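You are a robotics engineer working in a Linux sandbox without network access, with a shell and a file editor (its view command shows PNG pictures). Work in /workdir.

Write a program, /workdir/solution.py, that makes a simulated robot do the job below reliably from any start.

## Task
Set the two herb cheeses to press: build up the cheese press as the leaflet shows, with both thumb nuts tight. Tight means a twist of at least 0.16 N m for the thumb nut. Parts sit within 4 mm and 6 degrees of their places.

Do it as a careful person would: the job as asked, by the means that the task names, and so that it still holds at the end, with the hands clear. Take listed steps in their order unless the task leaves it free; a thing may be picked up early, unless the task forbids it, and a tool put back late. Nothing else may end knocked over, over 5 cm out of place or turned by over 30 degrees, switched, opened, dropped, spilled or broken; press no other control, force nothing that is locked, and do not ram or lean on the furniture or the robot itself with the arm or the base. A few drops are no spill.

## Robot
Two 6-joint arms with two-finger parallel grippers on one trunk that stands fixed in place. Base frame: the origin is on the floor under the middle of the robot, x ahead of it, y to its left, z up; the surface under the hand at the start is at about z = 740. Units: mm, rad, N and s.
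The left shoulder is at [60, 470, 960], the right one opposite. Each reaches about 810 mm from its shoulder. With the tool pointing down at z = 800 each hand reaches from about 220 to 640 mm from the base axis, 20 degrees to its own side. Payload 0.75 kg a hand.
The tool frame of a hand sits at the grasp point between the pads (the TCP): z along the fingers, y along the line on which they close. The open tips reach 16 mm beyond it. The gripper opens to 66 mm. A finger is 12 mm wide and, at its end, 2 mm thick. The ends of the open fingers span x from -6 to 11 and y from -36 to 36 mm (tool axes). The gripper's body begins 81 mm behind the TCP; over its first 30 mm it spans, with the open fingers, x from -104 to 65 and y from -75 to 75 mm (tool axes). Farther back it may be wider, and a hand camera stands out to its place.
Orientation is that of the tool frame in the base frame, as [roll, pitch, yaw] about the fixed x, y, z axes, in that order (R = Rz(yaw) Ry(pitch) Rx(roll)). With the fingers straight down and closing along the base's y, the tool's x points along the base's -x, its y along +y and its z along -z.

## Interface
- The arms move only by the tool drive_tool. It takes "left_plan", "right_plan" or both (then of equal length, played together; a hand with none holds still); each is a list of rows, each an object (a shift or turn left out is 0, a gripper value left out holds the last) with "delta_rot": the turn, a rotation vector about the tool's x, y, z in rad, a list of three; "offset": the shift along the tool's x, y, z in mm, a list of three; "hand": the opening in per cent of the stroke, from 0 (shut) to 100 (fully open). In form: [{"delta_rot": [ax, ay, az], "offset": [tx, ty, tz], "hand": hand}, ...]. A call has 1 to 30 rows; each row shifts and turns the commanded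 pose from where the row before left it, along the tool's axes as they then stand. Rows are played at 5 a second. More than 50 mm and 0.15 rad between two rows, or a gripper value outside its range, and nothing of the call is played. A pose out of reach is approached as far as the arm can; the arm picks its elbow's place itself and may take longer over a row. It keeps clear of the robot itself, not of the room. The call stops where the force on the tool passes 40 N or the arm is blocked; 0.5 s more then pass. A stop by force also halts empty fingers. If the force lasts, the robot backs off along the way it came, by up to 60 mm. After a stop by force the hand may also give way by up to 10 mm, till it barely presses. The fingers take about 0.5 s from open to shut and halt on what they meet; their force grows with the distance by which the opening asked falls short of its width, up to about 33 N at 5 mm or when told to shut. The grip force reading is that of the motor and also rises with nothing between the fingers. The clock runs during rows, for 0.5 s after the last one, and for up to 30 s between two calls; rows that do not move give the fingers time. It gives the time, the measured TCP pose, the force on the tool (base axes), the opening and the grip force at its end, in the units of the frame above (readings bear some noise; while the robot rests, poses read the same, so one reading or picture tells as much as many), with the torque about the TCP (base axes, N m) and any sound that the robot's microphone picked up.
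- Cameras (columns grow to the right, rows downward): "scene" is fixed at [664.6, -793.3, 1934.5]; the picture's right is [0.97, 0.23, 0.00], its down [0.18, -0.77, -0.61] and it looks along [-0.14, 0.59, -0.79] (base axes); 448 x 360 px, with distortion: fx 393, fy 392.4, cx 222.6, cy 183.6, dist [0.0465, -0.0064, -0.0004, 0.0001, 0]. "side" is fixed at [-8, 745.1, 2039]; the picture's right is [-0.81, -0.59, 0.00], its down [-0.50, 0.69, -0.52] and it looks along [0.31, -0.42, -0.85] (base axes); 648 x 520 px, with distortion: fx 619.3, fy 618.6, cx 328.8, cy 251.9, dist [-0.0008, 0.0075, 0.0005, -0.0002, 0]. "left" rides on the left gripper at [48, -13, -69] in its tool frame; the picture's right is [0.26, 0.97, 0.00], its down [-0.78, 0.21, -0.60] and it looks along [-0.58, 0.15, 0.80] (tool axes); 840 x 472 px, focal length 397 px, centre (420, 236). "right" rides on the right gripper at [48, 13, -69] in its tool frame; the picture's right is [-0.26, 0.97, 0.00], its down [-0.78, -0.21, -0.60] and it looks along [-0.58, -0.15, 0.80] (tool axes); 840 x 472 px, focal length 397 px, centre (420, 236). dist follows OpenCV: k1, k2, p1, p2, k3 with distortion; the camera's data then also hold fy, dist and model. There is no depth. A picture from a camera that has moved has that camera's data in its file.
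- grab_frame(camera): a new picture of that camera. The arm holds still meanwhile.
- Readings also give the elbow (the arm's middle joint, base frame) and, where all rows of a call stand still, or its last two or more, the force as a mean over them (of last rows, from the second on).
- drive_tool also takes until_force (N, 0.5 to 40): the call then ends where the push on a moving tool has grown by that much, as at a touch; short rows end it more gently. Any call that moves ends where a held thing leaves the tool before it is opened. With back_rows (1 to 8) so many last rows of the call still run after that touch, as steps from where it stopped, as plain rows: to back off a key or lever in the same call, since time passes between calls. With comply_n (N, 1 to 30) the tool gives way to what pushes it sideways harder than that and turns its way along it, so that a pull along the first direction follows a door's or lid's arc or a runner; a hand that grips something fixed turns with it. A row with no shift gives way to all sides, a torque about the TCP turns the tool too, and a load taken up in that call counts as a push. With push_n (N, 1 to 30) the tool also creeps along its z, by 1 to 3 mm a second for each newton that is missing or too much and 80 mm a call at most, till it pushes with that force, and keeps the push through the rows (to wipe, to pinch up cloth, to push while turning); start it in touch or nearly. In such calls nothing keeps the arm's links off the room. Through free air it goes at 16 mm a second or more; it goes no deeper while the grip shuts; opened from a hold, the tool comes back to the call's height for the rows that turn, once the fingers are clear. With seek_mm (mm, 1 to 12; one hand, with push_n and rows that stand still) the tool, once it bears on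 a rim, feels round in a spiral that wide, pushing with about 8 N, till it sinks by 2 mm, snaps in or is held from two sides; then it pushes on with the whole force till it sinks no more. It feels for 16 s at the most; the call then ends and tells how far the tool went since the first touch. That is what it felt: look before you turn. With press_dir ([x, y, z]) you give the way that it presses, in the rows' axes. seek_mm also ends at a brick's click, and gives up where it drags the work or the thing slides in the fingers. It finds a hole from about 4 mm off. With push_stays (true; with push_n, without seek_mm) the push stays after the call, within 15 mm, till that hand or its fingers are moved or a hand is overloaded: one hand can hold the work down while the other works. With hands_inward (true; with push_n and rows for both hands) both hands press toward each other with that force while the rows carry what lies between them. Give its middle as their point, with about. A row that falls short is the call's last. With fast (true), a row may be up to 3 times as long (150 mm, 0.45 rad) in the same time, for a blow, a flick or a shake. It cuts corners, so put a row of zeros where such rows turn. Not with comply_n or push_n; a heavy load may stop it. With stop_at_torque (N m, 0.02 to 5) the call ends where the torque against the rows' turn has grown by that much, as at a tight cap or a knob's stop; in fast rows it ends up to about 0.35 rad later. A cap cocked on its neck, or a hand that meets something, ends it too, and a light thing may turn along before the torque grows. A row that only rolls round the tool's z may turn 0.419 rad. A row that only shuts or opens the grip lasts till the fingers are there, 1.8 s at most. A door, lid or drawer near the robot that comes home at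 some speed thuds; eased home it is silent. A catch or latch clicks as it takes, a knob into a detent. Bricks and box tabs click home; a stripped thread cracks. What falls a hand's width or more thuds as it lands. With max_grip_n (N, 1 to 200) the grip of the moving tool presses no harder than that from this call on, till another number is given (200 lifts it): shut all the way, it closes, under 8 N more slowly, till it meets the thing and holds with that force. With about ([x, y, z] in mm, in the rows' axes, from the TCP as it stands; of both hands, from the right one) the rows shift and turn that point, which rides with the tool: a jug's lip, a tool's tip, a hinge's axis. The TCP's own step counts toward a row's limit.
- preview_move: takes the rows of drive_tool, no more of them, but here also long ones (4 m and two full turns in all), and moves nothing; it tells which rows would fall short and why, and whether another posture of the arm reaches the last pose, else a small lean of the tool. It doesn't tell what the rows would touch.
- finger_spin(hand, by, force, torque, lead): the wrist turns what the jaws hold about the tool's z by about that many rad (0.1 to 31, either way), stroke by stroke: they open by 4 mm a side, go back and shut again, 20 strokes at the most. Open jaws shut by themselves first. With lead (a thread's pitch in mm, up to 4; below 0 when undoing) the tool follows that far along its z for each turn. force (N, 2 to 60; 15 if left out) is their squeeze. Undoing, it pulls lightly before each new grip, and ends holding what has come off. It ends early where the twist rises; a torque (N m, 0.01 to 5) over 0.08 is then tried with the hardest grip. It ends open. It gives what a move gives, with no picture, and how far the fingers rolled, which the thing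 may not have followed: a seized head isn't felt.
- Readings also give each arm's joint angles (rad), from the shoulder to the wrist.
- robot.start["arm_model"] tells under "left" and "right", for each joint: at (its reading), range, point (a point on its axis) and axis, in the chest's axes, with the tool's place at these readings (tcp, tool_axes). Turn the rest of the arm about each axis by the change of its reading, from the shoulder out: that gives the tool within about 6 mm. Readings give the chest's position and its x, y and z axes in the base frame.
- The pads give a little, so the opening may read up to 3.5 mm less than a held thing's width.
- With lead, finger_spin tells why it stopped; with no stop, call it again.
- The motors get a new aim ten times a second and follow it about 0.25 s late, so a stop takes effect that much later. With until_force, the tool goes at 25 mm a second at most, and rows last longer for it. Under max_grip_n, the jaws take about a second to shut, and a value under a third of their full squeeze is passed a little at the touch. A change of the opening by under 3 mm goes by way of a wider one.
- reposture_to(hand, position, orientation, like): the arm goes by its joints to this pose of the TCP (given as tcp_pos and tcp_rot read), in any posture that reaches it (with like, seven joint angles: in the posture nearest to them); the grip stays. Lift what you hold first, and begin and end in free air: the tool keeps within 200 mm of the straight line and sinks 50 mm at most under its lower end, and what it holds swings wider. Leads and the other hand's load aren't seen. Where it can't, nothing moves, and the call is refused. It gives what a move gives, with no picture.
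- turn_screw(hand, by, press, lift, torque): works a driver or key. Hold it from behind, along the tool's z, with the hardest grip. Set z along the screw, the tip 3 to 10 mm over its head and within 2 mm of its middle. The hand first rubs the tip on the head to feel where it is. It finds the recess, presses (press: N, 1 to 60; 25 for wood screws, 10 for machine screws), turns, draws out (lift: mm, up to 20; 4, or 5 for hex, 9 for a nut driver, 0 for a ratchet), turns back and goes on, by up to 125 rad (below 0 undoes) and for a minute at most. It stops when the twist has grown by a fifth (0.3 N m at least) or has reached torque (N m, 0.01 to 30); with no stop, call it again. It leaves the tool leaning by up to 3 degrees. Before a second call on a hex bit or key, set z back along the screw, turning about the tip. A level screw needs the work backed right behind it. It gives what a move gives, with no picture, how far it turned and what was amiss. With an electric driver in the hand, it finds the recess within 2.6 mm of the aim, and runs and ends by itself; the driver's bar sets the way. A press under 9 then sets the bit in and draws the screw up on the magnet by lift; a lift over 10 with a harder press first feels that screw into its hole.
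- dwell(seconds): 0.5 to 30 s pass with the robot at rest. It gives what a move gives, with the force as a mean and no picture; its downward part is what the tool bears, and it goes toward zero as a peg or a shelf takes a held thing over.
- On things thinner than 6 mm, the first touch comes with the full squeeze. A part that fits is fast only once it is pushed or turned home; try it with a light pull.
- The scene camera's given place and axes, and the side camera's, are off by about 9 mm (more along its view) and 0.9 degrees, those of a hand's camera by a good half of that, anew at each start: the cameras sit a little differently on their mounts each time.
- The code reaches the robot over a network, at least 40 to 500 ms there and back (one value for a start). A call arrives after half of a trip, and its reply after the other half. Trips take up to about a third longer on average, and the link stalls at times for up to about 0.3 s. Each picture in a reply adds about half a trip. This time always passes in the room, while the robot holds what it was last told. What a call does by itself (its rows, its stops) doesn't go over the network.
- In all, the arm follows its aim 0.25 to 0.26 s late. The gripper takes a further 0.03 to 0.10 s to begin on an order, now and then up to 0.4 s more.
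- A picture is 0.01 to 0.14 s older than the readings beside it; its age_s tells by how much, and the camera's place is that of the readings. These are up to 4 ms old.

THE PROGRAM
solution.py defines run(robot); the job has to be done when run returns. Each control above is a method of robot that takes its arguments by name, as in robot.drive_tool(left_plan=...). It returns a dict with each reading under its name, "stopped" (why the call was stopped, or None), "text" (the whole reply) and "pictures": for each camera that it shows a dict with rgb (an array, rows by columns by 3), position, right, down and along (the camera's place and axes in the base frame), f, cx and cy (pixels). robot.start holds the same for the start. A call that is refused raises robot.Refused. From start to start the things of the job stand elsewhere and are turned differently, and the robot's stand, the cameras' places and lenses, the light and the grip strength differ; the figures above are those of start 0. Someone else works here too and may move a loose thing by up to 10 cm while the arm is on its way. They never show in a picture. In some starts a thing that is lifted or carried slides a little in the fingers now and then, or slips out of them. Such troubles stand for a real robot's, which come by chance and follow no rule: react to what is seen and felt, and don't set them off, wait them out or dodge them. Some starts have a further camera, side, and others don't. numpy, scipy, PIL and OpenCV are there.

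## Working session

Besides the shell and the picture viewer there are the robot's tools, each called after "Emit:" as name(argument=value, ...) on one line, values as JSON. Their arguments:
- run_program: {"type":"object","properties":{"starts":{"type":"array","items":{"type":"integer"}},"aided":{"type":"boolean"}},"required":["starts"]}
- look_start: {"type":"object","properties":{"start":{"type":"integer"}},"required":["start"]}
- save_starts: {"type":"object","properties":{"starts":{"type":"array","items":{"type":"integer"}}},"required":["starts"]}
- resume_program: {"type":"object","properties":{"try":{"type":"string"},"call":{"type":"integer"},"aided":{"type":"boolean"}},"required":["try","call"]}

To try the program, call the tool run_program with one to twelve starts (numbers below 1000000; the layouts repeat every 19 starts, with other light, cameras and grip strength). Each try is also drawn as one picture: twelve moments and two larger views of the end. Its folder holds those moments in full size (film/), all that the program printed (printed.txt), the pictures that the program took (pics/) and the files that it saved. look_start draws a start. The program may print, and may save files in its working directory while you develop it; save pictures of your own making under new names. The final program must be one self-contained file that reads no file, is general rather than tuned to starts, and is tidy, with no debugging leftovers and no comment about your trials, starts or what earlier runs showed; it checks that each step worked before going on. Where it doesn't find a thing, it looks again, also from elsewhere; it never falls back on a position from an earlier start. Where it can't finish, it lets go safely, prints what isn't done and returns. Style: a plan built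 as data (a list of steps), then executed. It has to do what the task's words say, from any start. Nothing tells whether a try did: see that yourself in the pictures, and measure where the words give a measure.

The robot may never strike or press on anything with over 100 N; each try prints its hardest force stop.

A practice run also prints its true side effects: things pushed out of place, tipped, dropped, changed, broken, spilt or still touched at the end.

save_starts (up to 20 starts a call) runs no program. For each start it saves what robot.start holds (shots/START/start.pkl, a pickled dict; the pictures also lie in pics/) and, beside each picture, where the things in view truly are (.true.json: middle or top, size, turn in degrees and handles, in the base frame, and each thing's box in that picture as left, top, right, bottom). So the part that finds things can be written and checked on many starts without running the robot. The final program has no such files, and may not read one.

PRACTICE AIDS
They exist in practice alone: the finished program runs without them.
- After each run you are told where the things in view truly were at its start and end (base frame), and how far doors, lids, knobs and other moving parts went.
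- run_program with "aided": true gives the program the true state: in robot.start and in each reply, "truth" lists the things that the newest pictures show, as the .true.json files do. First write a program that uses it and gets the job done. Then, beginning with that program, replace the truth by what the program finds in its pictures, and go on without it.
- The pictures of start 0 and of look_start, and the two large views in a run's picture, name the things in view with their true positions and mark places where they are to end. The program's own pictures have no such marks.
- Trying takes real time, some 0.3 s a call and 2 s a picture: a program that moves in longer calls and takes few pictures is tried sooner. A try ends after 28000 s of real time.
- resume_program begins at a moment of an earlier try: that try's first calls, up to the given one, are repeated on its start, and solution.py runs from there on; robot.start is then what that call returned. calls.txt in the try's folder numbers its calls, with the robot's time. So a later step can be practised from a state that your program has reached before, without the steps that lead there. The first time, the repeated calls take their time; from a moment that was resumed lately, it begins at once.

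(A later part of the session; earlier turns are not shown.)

Emit:
run_program(starts=[37,38,39,40,41,42,43,44,45,46,47,48], aided=true)

```text
start 37: the program ran to its end; ended at 2342 s after 1216 calls; force stops 0; side effects: none; picture: runs/036_start37/film.png
truly, at the start (base frame, mm): cheese press base middle [396.0, 91.0, 830.0], turned -49.0 degrees; whey tray middle [370.0, 441.0, 751.0], turned 132.0 degrees; draining grid middle [601.0, 178.0, 757.0], turned -91.0 degrees; pressing bar middle [635.0, -231.0, 748.0], turned -92.0 degrees; cheese mould middle [678.0, 367.0, 770.0], turned -50.0 degrees; herb cheese middle [460.0, -484.0, 763.0], turned -131.0 degrees; wooden follower middle [722.0, -283.0, 760.0], turned 8.0 degrees; press spring middle [537.0, -469.0, 758.0], turned -38.0 degrees; brass washer middle [526.0, -148.0, 743.0], turned -132.0 degrees; cheese mould middle [363.0, 279.0, 770.0], turned 2.0 degrees; herb cheese middle [360.0, -301.0, 763.0], turned 159.0 degrees; wooden follower middle [292.0, -117.0, 760.0], turned -91.0 degrees; press spring middle [577.0, -102.0, 758.0], turned -15.0 degrees; brass washer middle [537.0, -284.0, 743.0], turned 23.0 degrees; thumb nut middle [688.0, -420.0, 749.0], turned -76.0 degrees; thumb nut middle [332.0, -203.0, 749.0], turned 47.0 degrees
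truly, at the end (base frame, mm): cheese press base middle [397.0, 92.0, 830.0], turned -49.0 degrees; whey tray middle [397.0, 91.0, 764.0], turned 131.0 degrees; draining grid middle [397.0, 92.0, 774.0], turned -49.0 degrees; pressing bar middle [398.0, 92.0, 860.0], turned -49.0 degrees; cheese mould middle [369.0, 125.0, 792.0], turned 109.0 degrees; herb cheese middle [370.0, 125.0, 789.0], turned 113.0 degrees; wooden follower middle [370.0, 125.0, 832.0], turned 50.0 degrees; press spring middle [328.0, 171.0, 886.0], turned -61.0 degrees; brass washer middle [329.0, 172.0, 907.0], turned 174.0 degrees; cheese mould middle [425.0, 61.0, 792.0], turned 19.0 degrees; herb cheese middle [424.0, 61.0, 789.0], turned -5.0 degrees; wooden follower middle [425.0, 60.0, 832.0], turned -70.0 degrees; press spring middle [465.0, 13.0, 886.0], turned 1.0 degrees; brass washer middle [466.0, 13.0, 907.0], turned -65.0 degrees; thumb nut middle [466.0, 13.0, 920.0], turned -15.0 degrees; thumb nut middle [328.0, 171.0, 920.0], turned -104.0 degrees
Setback while trying to fit the first cheese: the cheese sits askew
Setback while trying to fit the first cheese: no arm can bring the cheese to its place
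Setback while trying to fit the second washer: the washer is not where it was
The first nut is tight: 0.24 N m beyond its free run.
The second nut is tight: 0.25 N m beyond its free run.
The cheeses are set to press.

start 38: the program ran to its end; ended at 2614 s after 1415 calls; force stops 0; side effects: none; picture: runs/036_start38/film.png
truly, at the start (base frame, mm): cheese press base middle [462.0, 111.0, 830.0], turned -88.0 degrees; whey tray middle [377.0, 380.0, 751.0], turned 116.0 degrees; draining grid middle [556.0, 411.0, 757.0], turned -84.0 degrees; pressing bar middle [660.0, -122.0, 748.0], turned -93.0 degrees; cheese mould middle [711.0, 325.0, 770.0], turned -90.0 degrees; herb cheese middle [627.0, 200.0, 763.0], turned -71.0 degrees; wooden follower middle [449.0, -313.0, 760.0], turned -93.0 degrees; press spring middle [671.0, -397.0, 758.0], turned -148.0 degrees; brass washer middle [288.0, -54.0, 743.0], turned -68.0 degrees; cheese mould middle [417.0, 582.0, 770.0], turned 97.0 degrees; herb cheese middle [559.0, -118.0, 763.0], turned 107.0 degrees; wooden follower middle [599.0, 77.0, 760.0], turned 92.0 degrees; press spring middle [615.0, -278.0, 758.0], turned 55.0 degrees; brass washer middle [693.0, -294.0, 743.0], turned -138.0 degrees; thumb nut middle [599.0, 10.0, 749.0], turned -102.0 degrees; thumb nut middle [285.0, -253.0, 749.0], turned 118.0 degrees
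truly, at the end (base frame, mm): cheese press base middle [460.0, 111.0, 830.0], turned -88.0 degrees; whey tray middle [459.0, 112.0, 764.0], turned 92.0 degrees; draining grid middle [459.0, 112.0, 774.0], turned -88.0 degrees; pressing bar middle [460.0, 110.0, 860.0], turned -88.0 degrees; cheese mould middle [459.0, 155.0, 792.0], turned -3.0 degrees; herb cheese middle [459.0, 70.0, 789.0], turned -98.0 degrees; wooden follower middle [458.0, 154.0, 832.0], turned -33.0 degrees; press spring middle [463.0, 4.0, 886.0], turned -104.0 degrees; brass washer middle [463.0, 6.0, 907.0], turned -38.0 degrees; cheese mould middle [460.0, 69.0, 792.0], turned 27.0 degrees; herb cheese middle [458.0, 153.0, 789.0], turned 160.0 degrees; wooden follower middle [460.0, 68.0, 832.0], turned 81.0 degrees; press spring middle [456.0, 217.0, 886.0], turned 130.0 degrees; brass washer middle [456.0, 215.0, 907.0], turned -79.0 degrees; thumb nut middle [456.0, 216.0, 920.0], turned -168.0 degrees; thumb nut middle [463.0, 6.0, 920.0], turned -62.0 degrees
Setback while trying to fit the first follower: the follower is not where it was
The first nut is tight: 0.23 N m beyond its free run.
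The second nut is tight: 0.25 N m beyond its free run.
The cheeses are set to press.

start 39: the program ran to its end; ended at 1972 s after 524 calls; force stops 0; side effects: none; picture: runs/036_start39/film.png
truly, at the start (base frame, mm): cheese press base middle [371.0, 10.0, 830.0], turned -3.0 degrees; whey tray middle [381.0, 242.0, 751.0], turned 147.0 degrees; draining grid middle [556.0, 197.0, 757.0], turned 95.0 degrees; pressing bar middle [604.0, -75.0, 748.0], turned -65.0 degrees; cheese mould middle [427.0, 437.0, 770.0], turned -177.0 degrees; herb cheese middle [328.0, -133.0, 763.0], turned 129.0 degrees; wooden follower middle [606.0, -442.0, 760.0], turned -77.0 degrees; press spring middle [410.0, -498.0, 758.0], turned 25.0 degrees; brass washer middle [568.0, -544.0, 743.0], turned -34.0 degrees; cheese mould middle [634.0, 409.0, 770.0], turned -53.0 degrees; herb cheese middle [622.0, -320.0, 763.0], turned -96.0 degrees; wooden follower middle [726.0, -421.0, 760.0], turned 172.0 degrees; press spring middle [534.0, -300.0, 758.0], turned -108.0 degrees; brass washer middle [356.0, -539.0, 743.0], turned -116.0 degrees; thumb nut middle [370.0, -319.0, 749.0], turned -57.0 degrees; thumb nut middle [545.0, -357.0, 749.0], turned -119.0 degrees
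truly, at the end (base frame, mm): cheese press base middle [371.0, 10.0, 830.0], turned -3.0 degrees; whey tray middle [381.0, 242.0, 751.0], turned 147.0 degrees; draining grid middle [556.0, 197.0, 757.0], turned 95.0 degrees; pressing bar middle [604.0, -75.0, 748.0], turned -65.0 degrees; cheese mould middle [427.0, 437.0, 770.0], turned -177.0 degrees; herb cheese middle [328.0, -133.0, 763.0], turned 129.0 degrees; wooden follower middle [606.0, -442.0, 760.0], turned -77.0 degrees; press spring middle [410.0, -498.0, 758.0], turned 25.0 degrees; brass washer middle [568.0, -544.0, 743.0], turned -34.0 degrees; cheese mould middle [634.0, 409.0, 770.0], turned -53.0 degrees; herb cheese middle [622.0, -320.0, 763.0], turned -96.0 degrees; wooden follower middle [726.0, -421.0, 760.0], turned 172.0 degrees; press spring middle [534.0, -300.0, 758.0], turned -108.0 degrees; brass washer middle [356.0, -539.0, 743.0], turned -116.0 degrees; thumb nut middle [370.0, -319.0, 749.0], turned -57.0 degrees; thumb nut middle [545.0, -357.0, 749.0], turned -119.0 degrees
Setback while trying to fit the tray: a tray is nowhere to be seen
Setback while trying to fit the tray: a tray is nowhere to be seen
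Setback while trying to fit the tray: a tray is nowhere to be seen
Setback while trying to fit the tray: a tray is nowhere to be seen
Setback while trying to fit the tray: a tray is nowhere to be seen
Not done: fit the tray; fit the grid; fit the first mould; fit the second mould; fit the first cheese; fit the second cheese; fit the first follower; fit the second follower; make room for the last parts; fit the bar; fit the first spring; fit the second spring; fit the first washer; fit the second washer; fit the first nut; fit the second nut; tighten the first nut; tighten the second nut

start 40: the program ran to its end; ended at 1709 s after 502 calls; force stops 0; side effects: none; picture: runs/036_start40/film.png
truly, at the start (base frame, mm): cheese press base middle [322.0, -69.0, 830.0], turned 2.0 degrees; whey tray middle [378.0, 300.0, 751.0], turned 69.0 degrees; draining grid middle [510.0, 138.0, 757.0], turned -92.0 degrees; pressing bar middle [624.0, -357.0, 748.0], turned 93.0 degrees; cheese mould middle [313.0, 81.0, 770.0], turned 16.0 degrees; herb cheese middle [495.0, -463.0, 763.0], turned -91.0 degrees; wooden follower middle [564.0, -163.0, 760.0], turned 104.0 degrees; press spring middle [304.0, -210.0, 758.0], turned 123.0 degrees; brass washer middle [245.0, -245.0, 743.0], turned -165.0 degrees; cheese mould middle [576.0, 458.0, 770.0], turned -37.0 degrees; herb cheese middle [388.0, -473.0, 763.0], turned -148.0 degrees; wooden follower middle [596.0, 2.0, 760.0], turned 160.0 degrees; press spring middle [627.0, -177.0, 758.0], turned -103.0 degrees; brass washer middle [398.0, -605.0, 743.0], turned -79.0 degrees; thumb nut middle [698.0, -388.0, 749.0], turned 11.0 degrees; thumb nut middle [550.0, -246.0, 749.0], turned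 49.0 degrees
truly, at the end (base frame, mm): cheese press base middle [322.0, -69.0, 830.0], turned 2.0 degrees; whey tray middle [322.0, -68.0, 764.0], turned 2.0 degrees; draining grid middle [323.0, -69.0, 774.0], turned -178.0 degrees; pressing bar middle [624.0, -357.0, 748.0], turned 93.0 degrees; cheese mould middle [313.0, 81.0, 770.0], turned 16.0 degrees; herb cheese middle [495.0, -463.0, 763.0], turned -91.0 degrees; wooden follower middle [564.0, -163.0, 760.0], turned 104.0 degrees; press spring middle [304.0, -210.0, 758.0], turned 123.0 degrees; brass washer middle [245.0, -245.0, 743.0], turned -165.0 degrees; cheese mould middle [576.0, 458.0, 770.0], turned -37.0 degrees; herb cheese middle [388.0, -473.0, 763.0], turned -148.0 degrees; wooden follower middle [596.0, 2.0, 760.0], turned 160.0 degrees; press spring middle [627.0, -177.0, 758.0], turned -103.0 degrees; brass washer middle [398.0, -605.0, 743.0], turned -79.0 degrees; thumb nut middle [698.0, -388.0, 749.0], turned 11.0 degrees; thumb nut middle [550.0, -246.0, 749.0], turned 49.0 degrees
Setback while trying to fit the first mould: a mould is nowhere to be seen
Setback while trying to fit the first mould: a mould is nowhere to be seen
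Setback while trying to fit the first mould: a mould is nowhere to be seen
Setback while trying to fit the first mould: a mould is nowhere to be seen
Setback while trying to fit the first mould: a mould is nowhere to be seen
Not done: fit the first mould; fit the second mould; fit the first cheese; fit the second cheese; fit the first follower; fit the second follower; make room for the last parts; fit the bar; fit the first spring; fit the second spring; fit the first washer; fit the second washer; fit the first nut; fit the second nut; tighten the first nut; tighten the second nut

start 41: the program ran to its end; ended at 1842 s after 566 calls; force stops 0; side effects: none; picture: runs/036_start41/film.png
truly, at the start (base frame, mm): cheese press base middle [437.0, -115.0, 830.0], turned -163.0 degrees; whey tray middle [383.0, 125.0, 751.0], turned -95.0 degrees; draining grid middle [588.0, 87.0, 757.0], turned 75.0 degrees; pressing bar middle [280.0, -536.0, 748.0], turned -70.0 degrees; cheese mould middle [383.0, 353.0, 770.0], turned 54.0 degrees; herb cheese middle [425.0, -316.0, 771.0], turned 3.0 degrees; wooden follower middle [558.0, -367.0, 760.0], turned -88.0 degrees; press spring middle [725.0, -494.0, 758.0], turned -110.0 degrees; brass washer middle [647.0, -613.0, 743.0], turned 160.0 degrees; cheese mould middle [583.0, 311.0, 770.0], turned 114.0 degrees; herb cheese middle [516.0, -501.0, 763.0], turned 5.0 degrees; wooden follower middle [542.0, -674.0, 760.0], turned -49.0 degrees; press spring middle [603.0, -576.0, 758.0], turned -127.0 degrees; brass washer middle [636.0, -261.0, 743.0], turned 41.0 degrees; thumb nut middle [383.0, -561.0, 749.0], turned -34.0 degrees; thumb nut middle [282.0, -265.0, 749.0], turned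 -29.0 degrees
truly, at the end (base frame, mm): cheese press base middle [437.0, -115.0, 830.0], turned -163.0 degrees; whey tray middle [438.0, -114.0, 764.0], turned -162.0 degrees; draining grid middle [436.0, -115.0, 774.0], turned 18.0 degrees; pressing bar middle [280.0, -536.0, 748.0], turned -70.0 degrees; cheese mould middle [383.0, 353.0, 770.0], turned 54.0 degrees; herb cheese middle [425.0, -316.0, 771.0], turned 3.0 degrees; wooden follower middle [558.0, -367.0, 760.0], turned -88.0 degrees; press spring middle [725.0, -494.0, 758.0], turned -110.0 degrees; brass washer middle [647.0, -613.0, 743.0], turned 160.0 degrees; cheese mould middle [583.0, 311.0, 770.0], turned 114.0 degrees; herb cheese middle [516.0, -501.0, 763.0], turned 5.0 degrees; wooden follower middle [542.0, -674.0, 760.0], turned -49.0 degrees; press spring middle [603.0, -576.0, 758.0], turned -127.0 degrees; brass washer middle [636.0, -261.0, 743.0], turned 41.0 degrees; thumb nut middle [383.0, -561.0, 749.0], turned -34.0 degrees; thumb nut middle [282.0, -265.0, 749.0], turned -29.0 degrees
Setback while trying to fit the grid: the left arm stopped short (stopped in row 1 (left hand): the held thing left the tool; the commanded pose is now the measured one)
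Setback while trying to fit the first mould: a mould is nowhere to be seen
Setback while trying to fit the first mould: a mould is nowhere to be seen
Setback while trying to fit the first mould: a mould is nowhere to be seen
Setback while trying to fit the first mould: a mould is nowhere to be seen
Setback while trying to fit the first mould: a mould is nowhere to be seen
Not done: fit the first mould; fit the second mould; fit the first cheese; fit the second cheese; fit the first follower; fit the second follower; make room for the last parts; fit the bar; fit the first spring; fit the second spring; fit the first washer; fit the second washer; fit the first nut; fit the second nut; tighten the first nut; tighten the second nut

start 42: the program ran to its end; ended at 1906 s after 504 calls; force stops 0; side effects: none; picture: runs/036_start42/film.png
truly, at the start (base frame, mm): cheese press base middle [461.0, -50.0, 830.0], turned 42.0 degrees; whey tray middle [401.0, 191.0, 751.0], turned 178.0 degrees; draining grid middle [587.0, 190.0, 757.0], turned -105.0 degrees; pressing bar middle [641.0, -417.0, 748.0], turned 91.0 degrees; cheese mould middle [529.0, 483.0, 770.0], turned -165.0 degrees; herb cheese middle [340.0, -380.0, 763.0], turned 57.0 degrees; wooden follower middle [545.0, -235.0, 760.0], turned -83.0 degrees; press spring middle [657.0, -49.0, 758.0], turned -71.0 degrees; brass washer middle [266.0, -438.0, 743.0], turned 133.0 degrees; cheese mould middle [302.0, 299.0, 770.0], turned -37.0 degrees; herb cheese middle [479.0, -425.0, 763.0], turned -29.0 degrees; wooden follower middle [566.0, -313.0, 760.0], turned 93.0 degrees; press spring middle [697.0, -314.0, 758.0], turned -77.0 degrees; brass washer middle [580.0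, -397.0, 743.0], turned 34.0 degrees; thumb nut middle [656.0, -118.0, 749.0], turned -20.0 degrees; thumb nut middle [311.0, -216.0, 749.0], turned 123.0 degrees
truly, at the end (base frame, mm): cheese press base middle [461.0, -50.0, 830.0], turned 42.0 degrees; whey tray middle [401.0, 191.0, 751.0], turned 178.0 degrees; draining grid middle [587.0, 190.0, 757.0], turned -105.0 degrees; pressing bar middle [641.0, -417.0, 748.0], turned 91.0 degrees; cheese mould middle [529.0, 483.0, 770.0], turned -165.0 degrees; herb cheese middle [340.0, -380.0, 763.0], turned 57.0 degrees; wooden follower middle [545.0, -235.0, 760.0], turned -83.0 degrees; press spring middle [657.0, -49.0, 758.0], turned -71.0 degrees; brass washer middle [266.0, -438.0, 743.0], turned 133.0 degrees; cheese mould middle [302.0, 299.0, 770.0], turned -37.0 degrees; herb cheese middle [479.0, -425.0, 763.0], turned -29.0 degrees; wooden follower middle [566.0, -313.0, 760.0], turned 93.0 degrees; press spring middle [697.0, -314.0, 758.0], turned -77.0 degrees; brass washer middle [580.0, -397.0, 743.0], turned 34.0 degrees; thumb nut middle [656.0, -118.0, 749.0], turned -20.0 degrees; thumb nut middle [311.0, -216.0, 749.0], turned 123.0 degrees
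Setback while trying to fit the tray: the tray is not where it was
Setback while trying to fit the tray: a tray is nowhere to be seen
Setback while trying to fit the tray: a tray is nowhere to be seen
Setback while trying to fit the tray: a tray is nowhere to be seen
Setback while trying to fit the tray: a tray is nowhere to be seen
Setback while trying to fit the tray: a tray is nowhere to be seen
Not done: fit the tray; fit the grid; fit the first mould; fit the second mould; fit the first cheese; fit the second cheese; fit the first follower; fit the second follower; make room for the last parts; fit the bar; fit the first spring; fit the second spring; fit the first washer; fit the second washer; fit the first nut; fit the second nut; tighten the first nut; tighten the second nut

start 43: the program ran to its end; ended at 988 s after 580 calls; force stops 0; side effects: cp bar is still touched; picture: runs/036_start43/film.png
truly, at the start (base frame, mm): cheese press base middle [377.0, 59.0, 830.0], turned -45.0 degrees; whey tray middle [516.0, 302.0, 751.0], turned 15.0 degrees; draining grid middle [646.0, 56.0, 757.0], turned 109.0 degrees; pressing bar middle [719.0, -275.0, 748.0], turned -39.0 degrees; cheese mould middle [501.0, 442.0, 770.0], turned -165.0 degrees; herb cheese middle [540.0, -120.0, 763.0], turned 177.0 degrees; wooden follower middle [328.0, -137.0, 760.0], turned 5.0 degrees; press spring middle [616.0, -91.0, 758.0], turned -68.0 degrees; brass washer middle [230.0, -246.0, 743.0], turned 23.0 degrees; cheese mould middle [724.0, 396.0, 770.0], turned 9.0 degrees; herb cheese middle [282.0, -313.0, 763.0], turned 119.0 degrees; wooden follower middle [703.0, -427.0, 760.0], turned 50.0 degrees; press spring middle [523.0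, -187.0, 758.0], turned 17.0 degrees; brass washer middle [524.0, -232.0, 743.0], turned 117.0 degrees; thumb nut middle [470.0, -316.0, 749.0], turned 5.0 degrees; thumb nut middle [625.0, -406.0, 749.0], turned -167.0 degrees
truly, at the end (base frame, mm): cheese press base middle [373.0, 63.0, 830.0], turned -45.0 degrees; whey tray middle [373.0, 62.0, 764.0], turned -44.0 degrees; draining grid middle [374.0, 61.0, 774.0], turned -44.0 degrees; pressing bar middle [346.0, 99.0, 1078.0], turned 137.0 degrees; cheese mould middle [404.0, 30.0, 792.0], turned 120.0 degrees; herb cheese middle [403.0, 30.0, 789.0], turned 168.0 degrees; wooden follower middle [405.0, 30.0, 832.0], turned -140.0 degrees; press spring middle [616.0, -91.0, 758.0], turned -68.0 degrees; cheese mould middle [344.0, 90.0, 792.0], turned 170.0 degrees; herb cheese middle [345.0, 90.0, 789.0], turned -17.0 degrees; wooden follower middle [345.0, 89.0, 832.0], turned 125.0 degrees; press spring middle [523.0, -187.0, 758.0], turned 17.0 degrees; brass washer middle [524.0, -232.0, 743.0], turned 117.0 degrees; thumb nut middle [470.0, -316.0, 749.0], turned 5.0 degrees; thumb nut middle [625.0, -406.0, 749.0], turned -167.0 degrees
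Setback while trying to fit the bar: the left arm stopped short (out of reach)
Setback while trying to fit the bar: the left arm stopped short (out of reach)
Setback while trying to fit the bar: the left arm stopped short (out of reach)
Setback while trying to fit the bar: the left arm stopped short (out of reach)
Setback while trying to fit the bar: the left arm stopped short (out of reach)
Setback while trying to clear the hands: the left arm stopped short (out of reach)
Setback while trying to clear the hands: the left arm stopped short (out of reach)
Setback while trying to clear the hands: the left arm stopped short (out of reach)
Setback while trying to clear the hands: the left arm stopped short (out of reach)
Setback while trying to clear the hands: the left arm stopped short (out of reach)
The hands could not be cleared.
Not done: fit the bar; fit the first spring; fit the second spring; fit the first washer; fit the second washer; fit the first nut; fit the second nut; tighten the first nut; tighten the second nut

start 44: the program ran to its end; ended at 2147 s after 1138 calls; force stops 0; side effects: none; picture: runs/036_start44/film.png
truly, at the start (base frame, mm): cheese press base middle [449.0, -55.0, 830.0], turned -98.0 degrees; whey tray middle [356.0, 207.0, 751.0], turned 59.0 degrees; draining grid middle [516.0, 201.0, 757.0], turned -97.0 degrees; pressing bar middle [560.0, -499.0, 748.0], turned 91.0 degrees; cheese mould middle [433.0, 395.0, 770.0], turned 37.0 degrees; herb cheese middle [453.0, -337.0, 771.0], turned -39.0 degrees; wooden follower middle [608.0, -43.0, 760.0], turned -47.0 degrees; press spring middle [426.0, -499.0, 758.0], turned -121.0 degrees; brass washer middle [473.0, -541.0, 743.0], turned 31.0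 degrees; cheese mould middle [674.0, 401.0, 770.0], turned -16.0 degrees; herb cheese middle [410.0, -578.0, 763.0], turned 1.0 degrees; wooden follower middle [469.0, -437.0, 760.0], turned 76.0 degrees; press spring middle [355.0, -403.0, 758.0], turned 72.0 degrees; brass washer middle [762.0, -491.0, 743.0], turned 1.0 degrees; thumb nut middle [592.0, -177.0, 749.0], turned -96.0 degrees; thumb nut middle [663.0, -252.0, 749.0], turned -180.0 degrees
truly, at the end (base frame, mm): cheese press base middle [448.0, -55.0, 830.0], turned -98.0 degrees; whey tray middle [448.0, -56.0, 764.0], turned -98.0 degrees; draining grid middle [448.0, -54.0, 774.0], turned -98.0 degrees; pressing bar middle [448.0, -54.0, 860.0], turned -98.0 degrees; cheese mould middle [454.0, -12.0, 792.0], turned -131.0 degrees; herb cheese middle [444.0, -98.0, 789.0], turned 70.0 degrees; wooden follower middle [454.0, -14.0, 832.0], turned -64.0 degrees; press spring middle [462.0, 49.0, 886.0], turned 107.0 degrees; brass washer middle [433.0, -159.0, 907.0], turned 79.0 degrees; cheese mould middle [443.0, -97.0, 792.0], turned -60.0 degrees; herb cheese middle [454.0, -13.0, 789.0], turned -140.0 degrees; wooden follower middle [442.0, -97.0, 832.0], turned 110.0 degrees; press spring middle [432.0, -158.0, 886.0], turned 96.0 degrees; brass washer middle [463.0, 48.0, 907.0], turned 57.0 degrees; thumb nut middle [433.0, -159.0, 920.0], turned -85.0 degrees; thumb nut middle [462.0, 49.0, 920.0], turned -137.0 degrees
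The first nut is tight: 0.25 N m beyond its free run.
The second nut is tight: 0.25 N m beyond its free run.
The cheeses are set to press.

start 45: the program ran to its end; ended at 2160 s after 1243 calls; force stops 0; side effects: none; picture: runs/036_start45/film.png
truly, at the start (base frame, mm): cheese press base middle [516.0, -60.0, 830.0], turned -86.0 degrees; whey tray middle [361.0, 275.0, 751.0], turned 166.0 degrees; draining grid middle [536.0, 234.0, 757.0], turned -104.0 degrees; pressing bar middle [624.0, -285.0, 748.0], turned -87.0 degrees; cheese mould middle [658.0, 197.0, 770.0], turned -160.0 degrees; herb cheese middle [431.0, -323.0, 771.0], turned 112.0 degrees; wooden follower middle [767.0, -441.0, 760.0], turned 108.0 degrees; press spring middle [413.0, -427.0, 758.0], turned -179.0 degrees; brass washer middle [564.0, -541.0, 743.0], turned 69.0 degrees; cheese mould middle [547.0, 433.0, 770.0], turned 47.0 degrees; herb cheese middle [376.0, -60.0, 763.0], turned -13.0 degrees; wooden follower middle [447.0, -508.0, 760.0], turned -8.0 degrees; press spring middle [705.0, -322.0, 758.0], turned -50.0 degrees; brass washer middle [563.0, -411.0, 743.0], turned 132.0 degrees; thumb nut middle [527.0, -303.0, 749.0], turned 67.0 degrees; thumb nut middle [344.0, -496.0, 749.0], turned -36.0 degrees
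truly, at the end (base frame, mm): cheese press base middle [515.0, -60.0, 830.0], turned -86.0 degrees; whey tray middle [516.0, -61.0, 764.0], turned 94.0 degrees; draining grid middle [517.0, -59.0, 774.0], turned -86.0 degrees; pressing bar middle [516.0, -59.0, 860.0], turned -86.0 degrees; cheese mould middle [513.0, -17.0, 792.0], turned 173.0 degrees; herb cheese middle [521.0, -102.0, 789.0], turned 124.0 degrees; wooden follower middle [512.0, -18.0, 832.0], turned 151.0 degrees; press spring middle [522.0, -165.0, 886.0], turned 178.0 degrees; brass washer middle [507.0, 45.0, 907.0], turned 24.0 degrees; cheese mould middle [519.0, -102.0, 792.0], turned -108.0 degrees; herb cheese middle [512.0, -18.0, 789.0], turned -27.0 degrees; wooden follower middle [518.0, -103.0, 832.0], turned -83.0 degrees; press spring middle [508.0, 44.0, 886.0], turned -28.0 degrees; brass washer middle [523.0, -165.0, 907.0], turned 154.0 degrees; thumb nut middle [523.0, -165.0, 920.0], turned 103.0 degrees; thumb nut middle [507.0, 44.0, 920.0], turned -132.0 degrees
The first nut is tight: 0.24 N m beyond its free run.
The second nut is tight: 0.26 N m beyond its free run.
The cheeses are set to press.

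start 46: the program ran to its end; ended at 1763 s after 1020 calls; force stops 0; side effects: none; picture: runs/036_start46/film.png
truly, at the start (base frame, mm): cheese press base middle [373.0, -13.0, 830.0], turned 47.0 degrees; whey tray middle [359.0, 313.0, 751.0], turned 4.0 degrees; draining grid middle [600.0, 244.0, 757.0], turned 16.0 degrees; pressing bar middle [671.0, -429.0, 748.0], turned -173.0 degrees; cheese mould middle [373.0, 441.0, 770.0], turned -70.0 degrees; herb cheese middle [492.0, -454.0, 763.0], turned -14.0 degrees; wooden follower middle [557.0, -176.0, 760.0], turned -84.0 degrees; press spring middle [534.0, -237.0, 758.0], turned 129.0 degrees; brass washer middle [535.0, -561.0, 743.0], turned 26.0 degrees; cheese mould middle [607.0, 397.0, 770.0], turned -58.0 degrees; herb cheese middle [605.0, -537.0, 763.0], turned 178.0 degrees; wooden follower middle [613.0, -76.0, 760.0], turned -156.0 degrees; press spring middle [574.0, -343.0, 758.0], turned 113.0 degrees; brass washer middle [348.0, -349.0, 743.0], turned -177.0 degrees; thumb nut middle [297.0, -468.0, 749.0], turned 162.0 degrees; thumb nut middle [608.0, -255.0, 749.0], turned 62.0 degrees
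truly, at the end (base frame, mm): cheese press base middle [372.0, -13.0, 830.0], turned 47.0 degrees; whey tray middle [372.0, -14.0, 764.0], turned -133.0 degrees; draining grid middle [373.0, -12.0, 774.0], turned 47.0 degrees; pressing bar middle [372.0, -13.0, 860.0], turned -133.0 degrees; cheese mould middle [344.0, -44.0, 792.0], turned -154.0 degrees; herb cheese middle [344.0, -44.0, 789.0], turned 72.0 degrees; wooden follower middle [344.0, -44.0, 832.0], turned 22.0 degrees; press spring middle [443.0, 64.0, 886.0], turned 64.0 degrees; brass washer middle [302.0, -90.0, 907.0], turned 100.0 degrees; cheese mould middle [402.0, 18.0, 792.0], turned -50.0 degrees; herb cheese middle [401.0, 18.0, 789.0], turned -118.0 degrees; wooden follower middle [401.0, 18.0, 832.0], turned -136.0 degrees; press spring middle [302.0, -90.0, 886.0], turned 164.0 degrees; brass washer middle [444.0, 65.0, 907.0], turned 31.0 degrees; thumb nut middle [301.0, -91.0, 920.0], turned -127.0 degrees; thumb nut middle [443.0, 64.0, 920.0], turned 74.0 degrees
The first nut is tight: 0.24 N m beyond its free run.
The second nut is tight: 0.25 N m beyond its free run.
The cheeses are set to press.

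start 47: the program ran to its end; ended at 2278 s after 1145 calls; force stops 0; side effects: none; picture: runs/036_start47/film.png
truly, at the start (base frame, mm): cheese press base middle [383.0, -60.0, 830.0], turned 8.0 degrees; whey tray middle [347.0, 130.0, 751.0], turned 47.0 degrees; draining grid middle [650.0, 312.0, 757.0], turned -84.0 degrees; pressing bar middle [634.0, -321.0, 748.0], turned -90.0 degrees; cheese mould middle [602.0, 132.0, 770.0], turned 103.0 degrees; herb cheese middle [631.0, 18.0, 763.0], turned -77.0 degrees; wooden follower middle [314.0, -356.0, 760.0], turned -93.0 degrees; press spring middle [534.0, -342.0, 758.0], turned -88.0 degrees; brass washer middle [578.0, -373.0, 743.0], turned 90.0 degrees; cheese mould middle [400.0, 411.0, 770.0], turned -82.0 degrees; herb cheese middle [537.0, -244.0, 763.0], turned 106.0 degrees; wooden follower middle [704.0, -484.0, 760.0], turned 61.0 degrees; press spring middle [371.0, -382.0, 758.0], turned -114.0 degrees; brass washer middle [705.0, -347.0, 743.0], turned 55.0 degrees; thumb nut middle [541.0, -466.0, 749.0], turned -86.0 degrees; thumb nut middle [457.0, -495.0, 749.0], turned -62.0 degrees
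truly, at the end (base frame, mm): cheese press base middle [382.0, -62.0, 830.0], turned 8.0 degrees; whey tray middle [383.0, -63.0, 764.0], turned 7.0 degrees; draining grid middle [383.0, -63.0, 774.0], turned -173.0 degrees; pressing bar middle [381.0, -62.0, 860.0], turned -173.0 degrees; cheese mould middle [339.0, -69.0, 792.0], turned 29.0 degrees; herb cheese middle [424.0, -56.0, 789.0], turned -126.0 degrees; wooden follower middle [338.0, -68.0, 832.0], turned -68.0 degrees; press spring middle [486.0, -50.0, 886.0], turned -60.0 degrees; brass washer middle [279.0, -76.0, 907.0], turned 135.0 degrees; cheese mould middle [424.0, -58.0, 792.0], turned 74.0 degrees; herb cheese middle [338.0, -69.0, 789.0], turned 140.0 degrees; wooden follower middle [424.0, -57.0, 832.0], turned 108.0 degrees; press spring middle [279.0, -77.0, 886.0], turned -68.0 degrees; brass washer middle [486.0, -48.0, 907.0], turned 90.0 degrees; thumb nut middle [278.0, -76.0, 920.0], turned -24.0 degrees; thumb nut middle [486.0, -49.0, 920.0], turned 157.0 degrees
The first nut is tight: 0.24 N m beyond its free run.
The second nut is tight: 0.27 N m beyond its free run.
The cheeses are set to press.

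start 48: the program ran to its end; ended at 2731 s after 773 calls; force stops 0; side effects: none; picture: runs/036_start48/film.png
truly, at the start (base frame, mm): cheese press base middle [363.0, -53.0, 830.0], turned 179.0 degrees; whey tray middle [506.0, 149.0, 751.0], turned -90.0 degrees; draining grid middle [654.0, 50.0, 757.0], turned -58.0 degrees; pressing bar middle [622.0, -462.0, 748.0], turned -89.0 degrees; cheese mould middle [377.0, 174.0, 770.0], turned 108.0 degrees; herb cheese middle [715.0, -128.0, 763.0], turned -147.0 degrees; wooden follower middle [658.0, -254.0, 760.0], turned -77.0 degrees; press spring middle [719.0, -291.0, 758.0], turned 10.0 degrees; brass washer middle [436.0, -542.0, 743.0], turned -25.0 degrees; cheese mould middle [678.0, 389.0, 770.0], turned -37.0 degrees; herb cheese middle [462.0, -188.0, 763.0], turned -106.0 degrees; wooden follower middle [615.0, -125.0, 760.0], turned 75.0 degrees; press spring middle [429.0, -592.0, 758.0], turned 2.0 degrees; brass washer middle [533.0, -469.0, 743.0], turned -82.0 degrees; thumb nut middle [651.0, -645.0, 749.0], turned 71.0 degrees; thumb nut middle [307.0, -249.0, 749.0], turned 48.0 degrees
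truly, at the end (base frame, mm): cheese press base middle [363.0, -53.0, 830.0], turned 179.0 degrees; whey tray middle [364.0, -53.0, 764.0], turned -1.0 degrees; draining grid middle [364.0, -54.0, 774.0], turned 179.0 degrees; pressing bar middle [622.0, -462.0, 748.0], turned -89.0 degrees; cheese mould middle [320.0, -53.0, 792.0], turned 15.0 degrees; herb cheese middle [715.0, -128.0, 763.0], turned -147.0 degrees; wooden follower middle [658.0, -254.0, 760.0], turned -77.0 degrees; press spring middle [719.0, -291.0, 758.0], turned 10.0 degrees; brass washer middle [436.0, -542.0, 743.0], turned -25.0 degrees; cheese mould middle [406.0, -56.0, 792.0], turned -64.0 degrees; herb cheese middle [462.0, -188.0, 763.0], turned -106.0 degrees; wooden follower middle [615.0, -125.0, 760.0], turned 75.0 degrees; press spring middle [429.0, -592.0, 758.0], turned 2.0 degrees; brass washer middle [533.0, -469.0, 743.0], turned -82.0 degrees; thumb nut middle [651.0, -645.0, 749.0], turned 71.0 degrees; thumb nut middle [307.0, -249.0, 749.0], turned 48.0 degrees
Setback while trying to fit the tray: the left arm stopped short (stopped in row 1 (left hand): the held thing left the tool; the commanded pose is now the measured one)
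Setback while trying to fit the first cheese: a cheese is nowhere to be seen
Setback while trying to fit the first cheese: a cheese is nowhere to be seen
Setback while trying to fit the first cheese: a cheese is nowhere to be seen
Setback while trying to fit the first cheese: a cheese is nowhere to be seen
Setback while trying to fit the first cheese: a cheese is nowhere to be seen
Not done: fit the first cheese; fit the second cheese; fit the first follower; fit the second follower; make room for the last parts; fit the bar; fit the first spring; fit the second spring; fit the first washer; fit the second washer; fit the first nut; fit the second nut; tighten the first nut; tighten the second nut
```

```bash
cd /workdir/runs; for s in 39 40 41 42 48; do echo == $s; grep -v -E " (lower|lift|held|hover|truth|slide|stroke|wring) " 036_start$s/trace.txt | awk '/guess|examined/{c++} c<9' | tail -11 | cut -c1-170; done
```

```text
== 39
48 step name=fit the tray t=136.50 cpu=22.41 wall=158.15
56 guess start=[373.57 8.55 753.07] at=[347.82 21.44 788.17] axis=[0.00 0.19 0.98] sighting=(2.65 0.22 0.00 0.00 -394.55) gain=-316.15
56 examined spot=[373.57 8.55 753.07] found=None axis=None
73 guess start=[373.57 8.55 753.07] at=[394.22 26.82 766.09] axis=[-0.01 0.02 1.00] sighting=(0.89 0.35 0.00 0.00 -101.25) gain=-72.00
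73 examined spot=[386.75 245.86 751.00] found=None axis=None
98 guess start=[373.57 8.55 753.07] at=[373.56 8.56 764.07] axis=[-0.00 0.00 1.00] sighting=(0.00 0.00 0.00 0.00 0.00) gain=0.00
98 guess start=[928.23 -141.33 758.00] at=[883.89 -137.96 791.15] axis=[-0.12 0.19 0.97] sighting=(2.75 0.24 0.87 0.09 -64.90) gain=-66.90
98 guess start=[959.67 -137.72 740.00] at=[923.50 -134.43 786.82] axis=[0.33 0.04 0.94] sighting=(2.83 0.38 1.00 0.09 -1.95) gain=-0.55
98 guess start=[802.38 -162.98 758.00] at=[791.81 -156.83 753.49] axis=[0.02 0.01 1.00] sighting=(2.80 0.36 0.82 0.32 -12.95) gain=-13.55
== 40
149 seat sighting=(1.44 0.82 1.00 1.00 103.20) error=[-0.92 0.67 1.26] home=[-0.98 -0.25 18.35]
149 step name=fit the first mould t=297.50 cpu=33.95 wall=265.06
160 guess start=[373.49 -66.36 763.40] at=[385.08 -83.32 784.47] axis=[0.06 -0.09 0.99] sighting=(2.40 0.42 0.38 0.38 -43.05) gain=-124.65
160 guess start=[393.19 -128.37 793.40] at=[390.66 -77.69 794.84] axis=[0.04 0.99 -0.13] sighting=(2.95 0.44 0.64 0.64 -94.00) gain=-251.40
160 guess start=[388.82 -85.34 793.40] at=[423.28 -84.71 785.34] axis=[1.00 0.04 0.03] sighting=(2.65 0.28 0.55 0.51 -147.40) gain=-236.15
160 guess start=[453.29 -96.93 793.40] at=[422.55 -83.33 784.81] axis=[-1.00 -0.07 -0.00] sighting=(2.61 0.34 0.52 0.50 -134.05) gain=-230.45
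160 guess start=[381.61 -99.51 763.40] at=[385.05 -83.36 784.43] axis=[0.06 -0.08 0.99] sighting=(2.40 0.38 0.38 0.38 -57.65) gain=-137.00
160 guess start=[381.32 -99.66 823.40] at=[378.50 -71.10 792.39] axis=[-0.30 0.32 -0.90] sighting=(2.73 0.43 0.30 0.30 -147.60) gain=-226.45
160 examined spot=[373.49 -66.36 763.40] found=None axis=None
221 SETBACK why=a mould is nowhere to be seen
230 guess start=[373.23 -66.26 763.41] at=[366.55 -73.19 792.76] axis=[-0.41 -0.16 0.90] sighting=(2.90 0.43 0.23 0.23 -127.95) gain=-186.80
== 41
163 examined spot=[582.88 92.73 750.00] found=[581.20 92.95 742.46] axis=[-0.01 0.00 1.00]
163 plan arm=left cost=8.44 direct=True tilt=-38.00 slant=(0 0 0) at=[581.21 92.95 740.21] lie=0.49
181 down short=0.43
182 shut opening=7.00
204 placed short=2.23 error=[-1.38 -1.74 1.87] tilt=0.21
215 seat sighting=(1.27 0.80 0.99 0.99 85.80) error=[-1.74 0.02 0.95] home=[-0.77 0.31 18.13]
215 step name=fit the first mould t=452.70 cpu=97.74 wall=492.18
224 guess start=[390.97 -126.04 763.40] at=[376.51 -126.13 793.67] axis=[-0.00 -0.53 0.85] sighting=(2.74 0.28 0.42 0.41 -138.35) gain=-216.45
224 guess start=[706.85 -263.24 788.00] at=[713.51 -240.43 776.18] axis=[0.36 0.92 -0.16] sighting=(1.93 0.53 0.73 0.49 -20.80) gain=1.80
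224 guess start=[804.87 -152.50 740.00] at=[807.85 -156.10 778.80] axis=[0.37 -0.04 0.93] sighting=(0.89 0.42 1.00 0.10 7.70) gain=9.90
224 guess start=[768.29 -143.15 758.00] at=[760.02 -142.25 789.05] axis=[-0.42 0.08 0.90] sighting=(0.83 0.26 1.00 0.08 -2.75) gain=2.60
== 42
48 step name=fit the tray t=133.70 cpu=23.60 wall=143.64
48 plan arm=left cost=2.39 direct=False tilt=0.00 slant=(0 0 0) at=[404.16 194.08 739.92] lie=0.46
52 SETBACK why=the tray is not where it was
59 guess start=[462.98 -50.03 753.27] at=[444.43 -31.10 774.71] axis=[-0.01 0.00 1.00] sighting=(1.21 0.44 0.00 0.00 -110.70) gain=-83.30
59 examined spot=[404.17 194.17 750.00] found=None axis=None
66 guess start=[462.98 -50.03 753.27] at=[484.52 -45.64 767.02] axis=[0.04 -0.01 1.00] sighting=(2.72 0.14 0.98 0.97 -113.80) gain=-143.55
66 guess start=[399.36 197.13 740.00] at=[404.52 189.87 752.43] axis=[0.00 0.07 1.00] sighting=(2.28 0.47 0.97 0.97 94.25) gain=110.65
66 guess start=[405.12 176.21 758.00] at=[404.58 189.91 752.60] axis=[0.00 0.08 1.00] sighting=(2.29 0.49 0.98 0.98 110.05) gain=129.50
66 guess start=[809.02 56.82 758.00] at=[832.17 104.32 756.93] axis=[-0.00 0.01 1.00] sighting=(1.44 0.27 0.95 0.26 -15.65) gain=-20.50
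66 guess start=[488.80 -38.88 753.27] at=[484.55 -45.65 766.94] axis=[0.04 -0.02 1.00] sighting=(2.72 0.14 0.98 0.97 -113.50) gain=-149.65
66 guess start=[834.11 70.13 740.00] at=[833.49 102.99 756.38] axis=[-0.01 0.02 1.00] sighting=(1.44 0.27 0.96 0.26 -15.30) gain=-17.00
== 48
167 seat sighting=(1.42 0.71 1.00 1.00 77.60) error=[-0.64 0.53 0.72] home=[-0.26 -0.46 17.66]
167 step name=fit the first mould t=323.40 cpu=43.33 wall=320.15
167 plan arm=left cost=3.58 direct=True tilt=22.00 slant=(0 0 0) at=[675.78 392.40 739.88] lie=0.60
187 down short=0.03
188 shut opening=58.10
205 placed short=-0.54 error=[-1.07 0.65 -0.30] tilt=0.72
223 seat sighting=(1.76 0.57 1.00 1.00 76.80) error=[1.68 -0.20 -0.67] home=[-42.50 2.05 22.10]
227 guess start=[405.27 -53.57 762.71] at=[404.29 -53.92 790.68] axis=[0.00 -0.00 1.00] sighting=(3.33 0.60 1.00 0.86 165.95) gain=319.00
227 guess start=[405.27 -53.56 769.71] at=[404.38 -53.87 790.69] axis=[0.00 -0.00 1.00] sighting=(3.35 0.59 1.00 0.90 160.90) gain=304.45
227 guess start=[404.04 -53.29 822.71] at=[403.68 -53.69 792.35] axis=[-0.01 0.01 -1.00] sighting=(2.94 0.79 1.00 1.00 113.00) gain=277.35
227 guess start=[403.19 -54.13 800.00] at=[403.69 -53.68 792.40] axis=[-0.01 0.01 -1.00] sighting=(2.94 0.74 1.00 1.00 97.60) gain=242.65
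```

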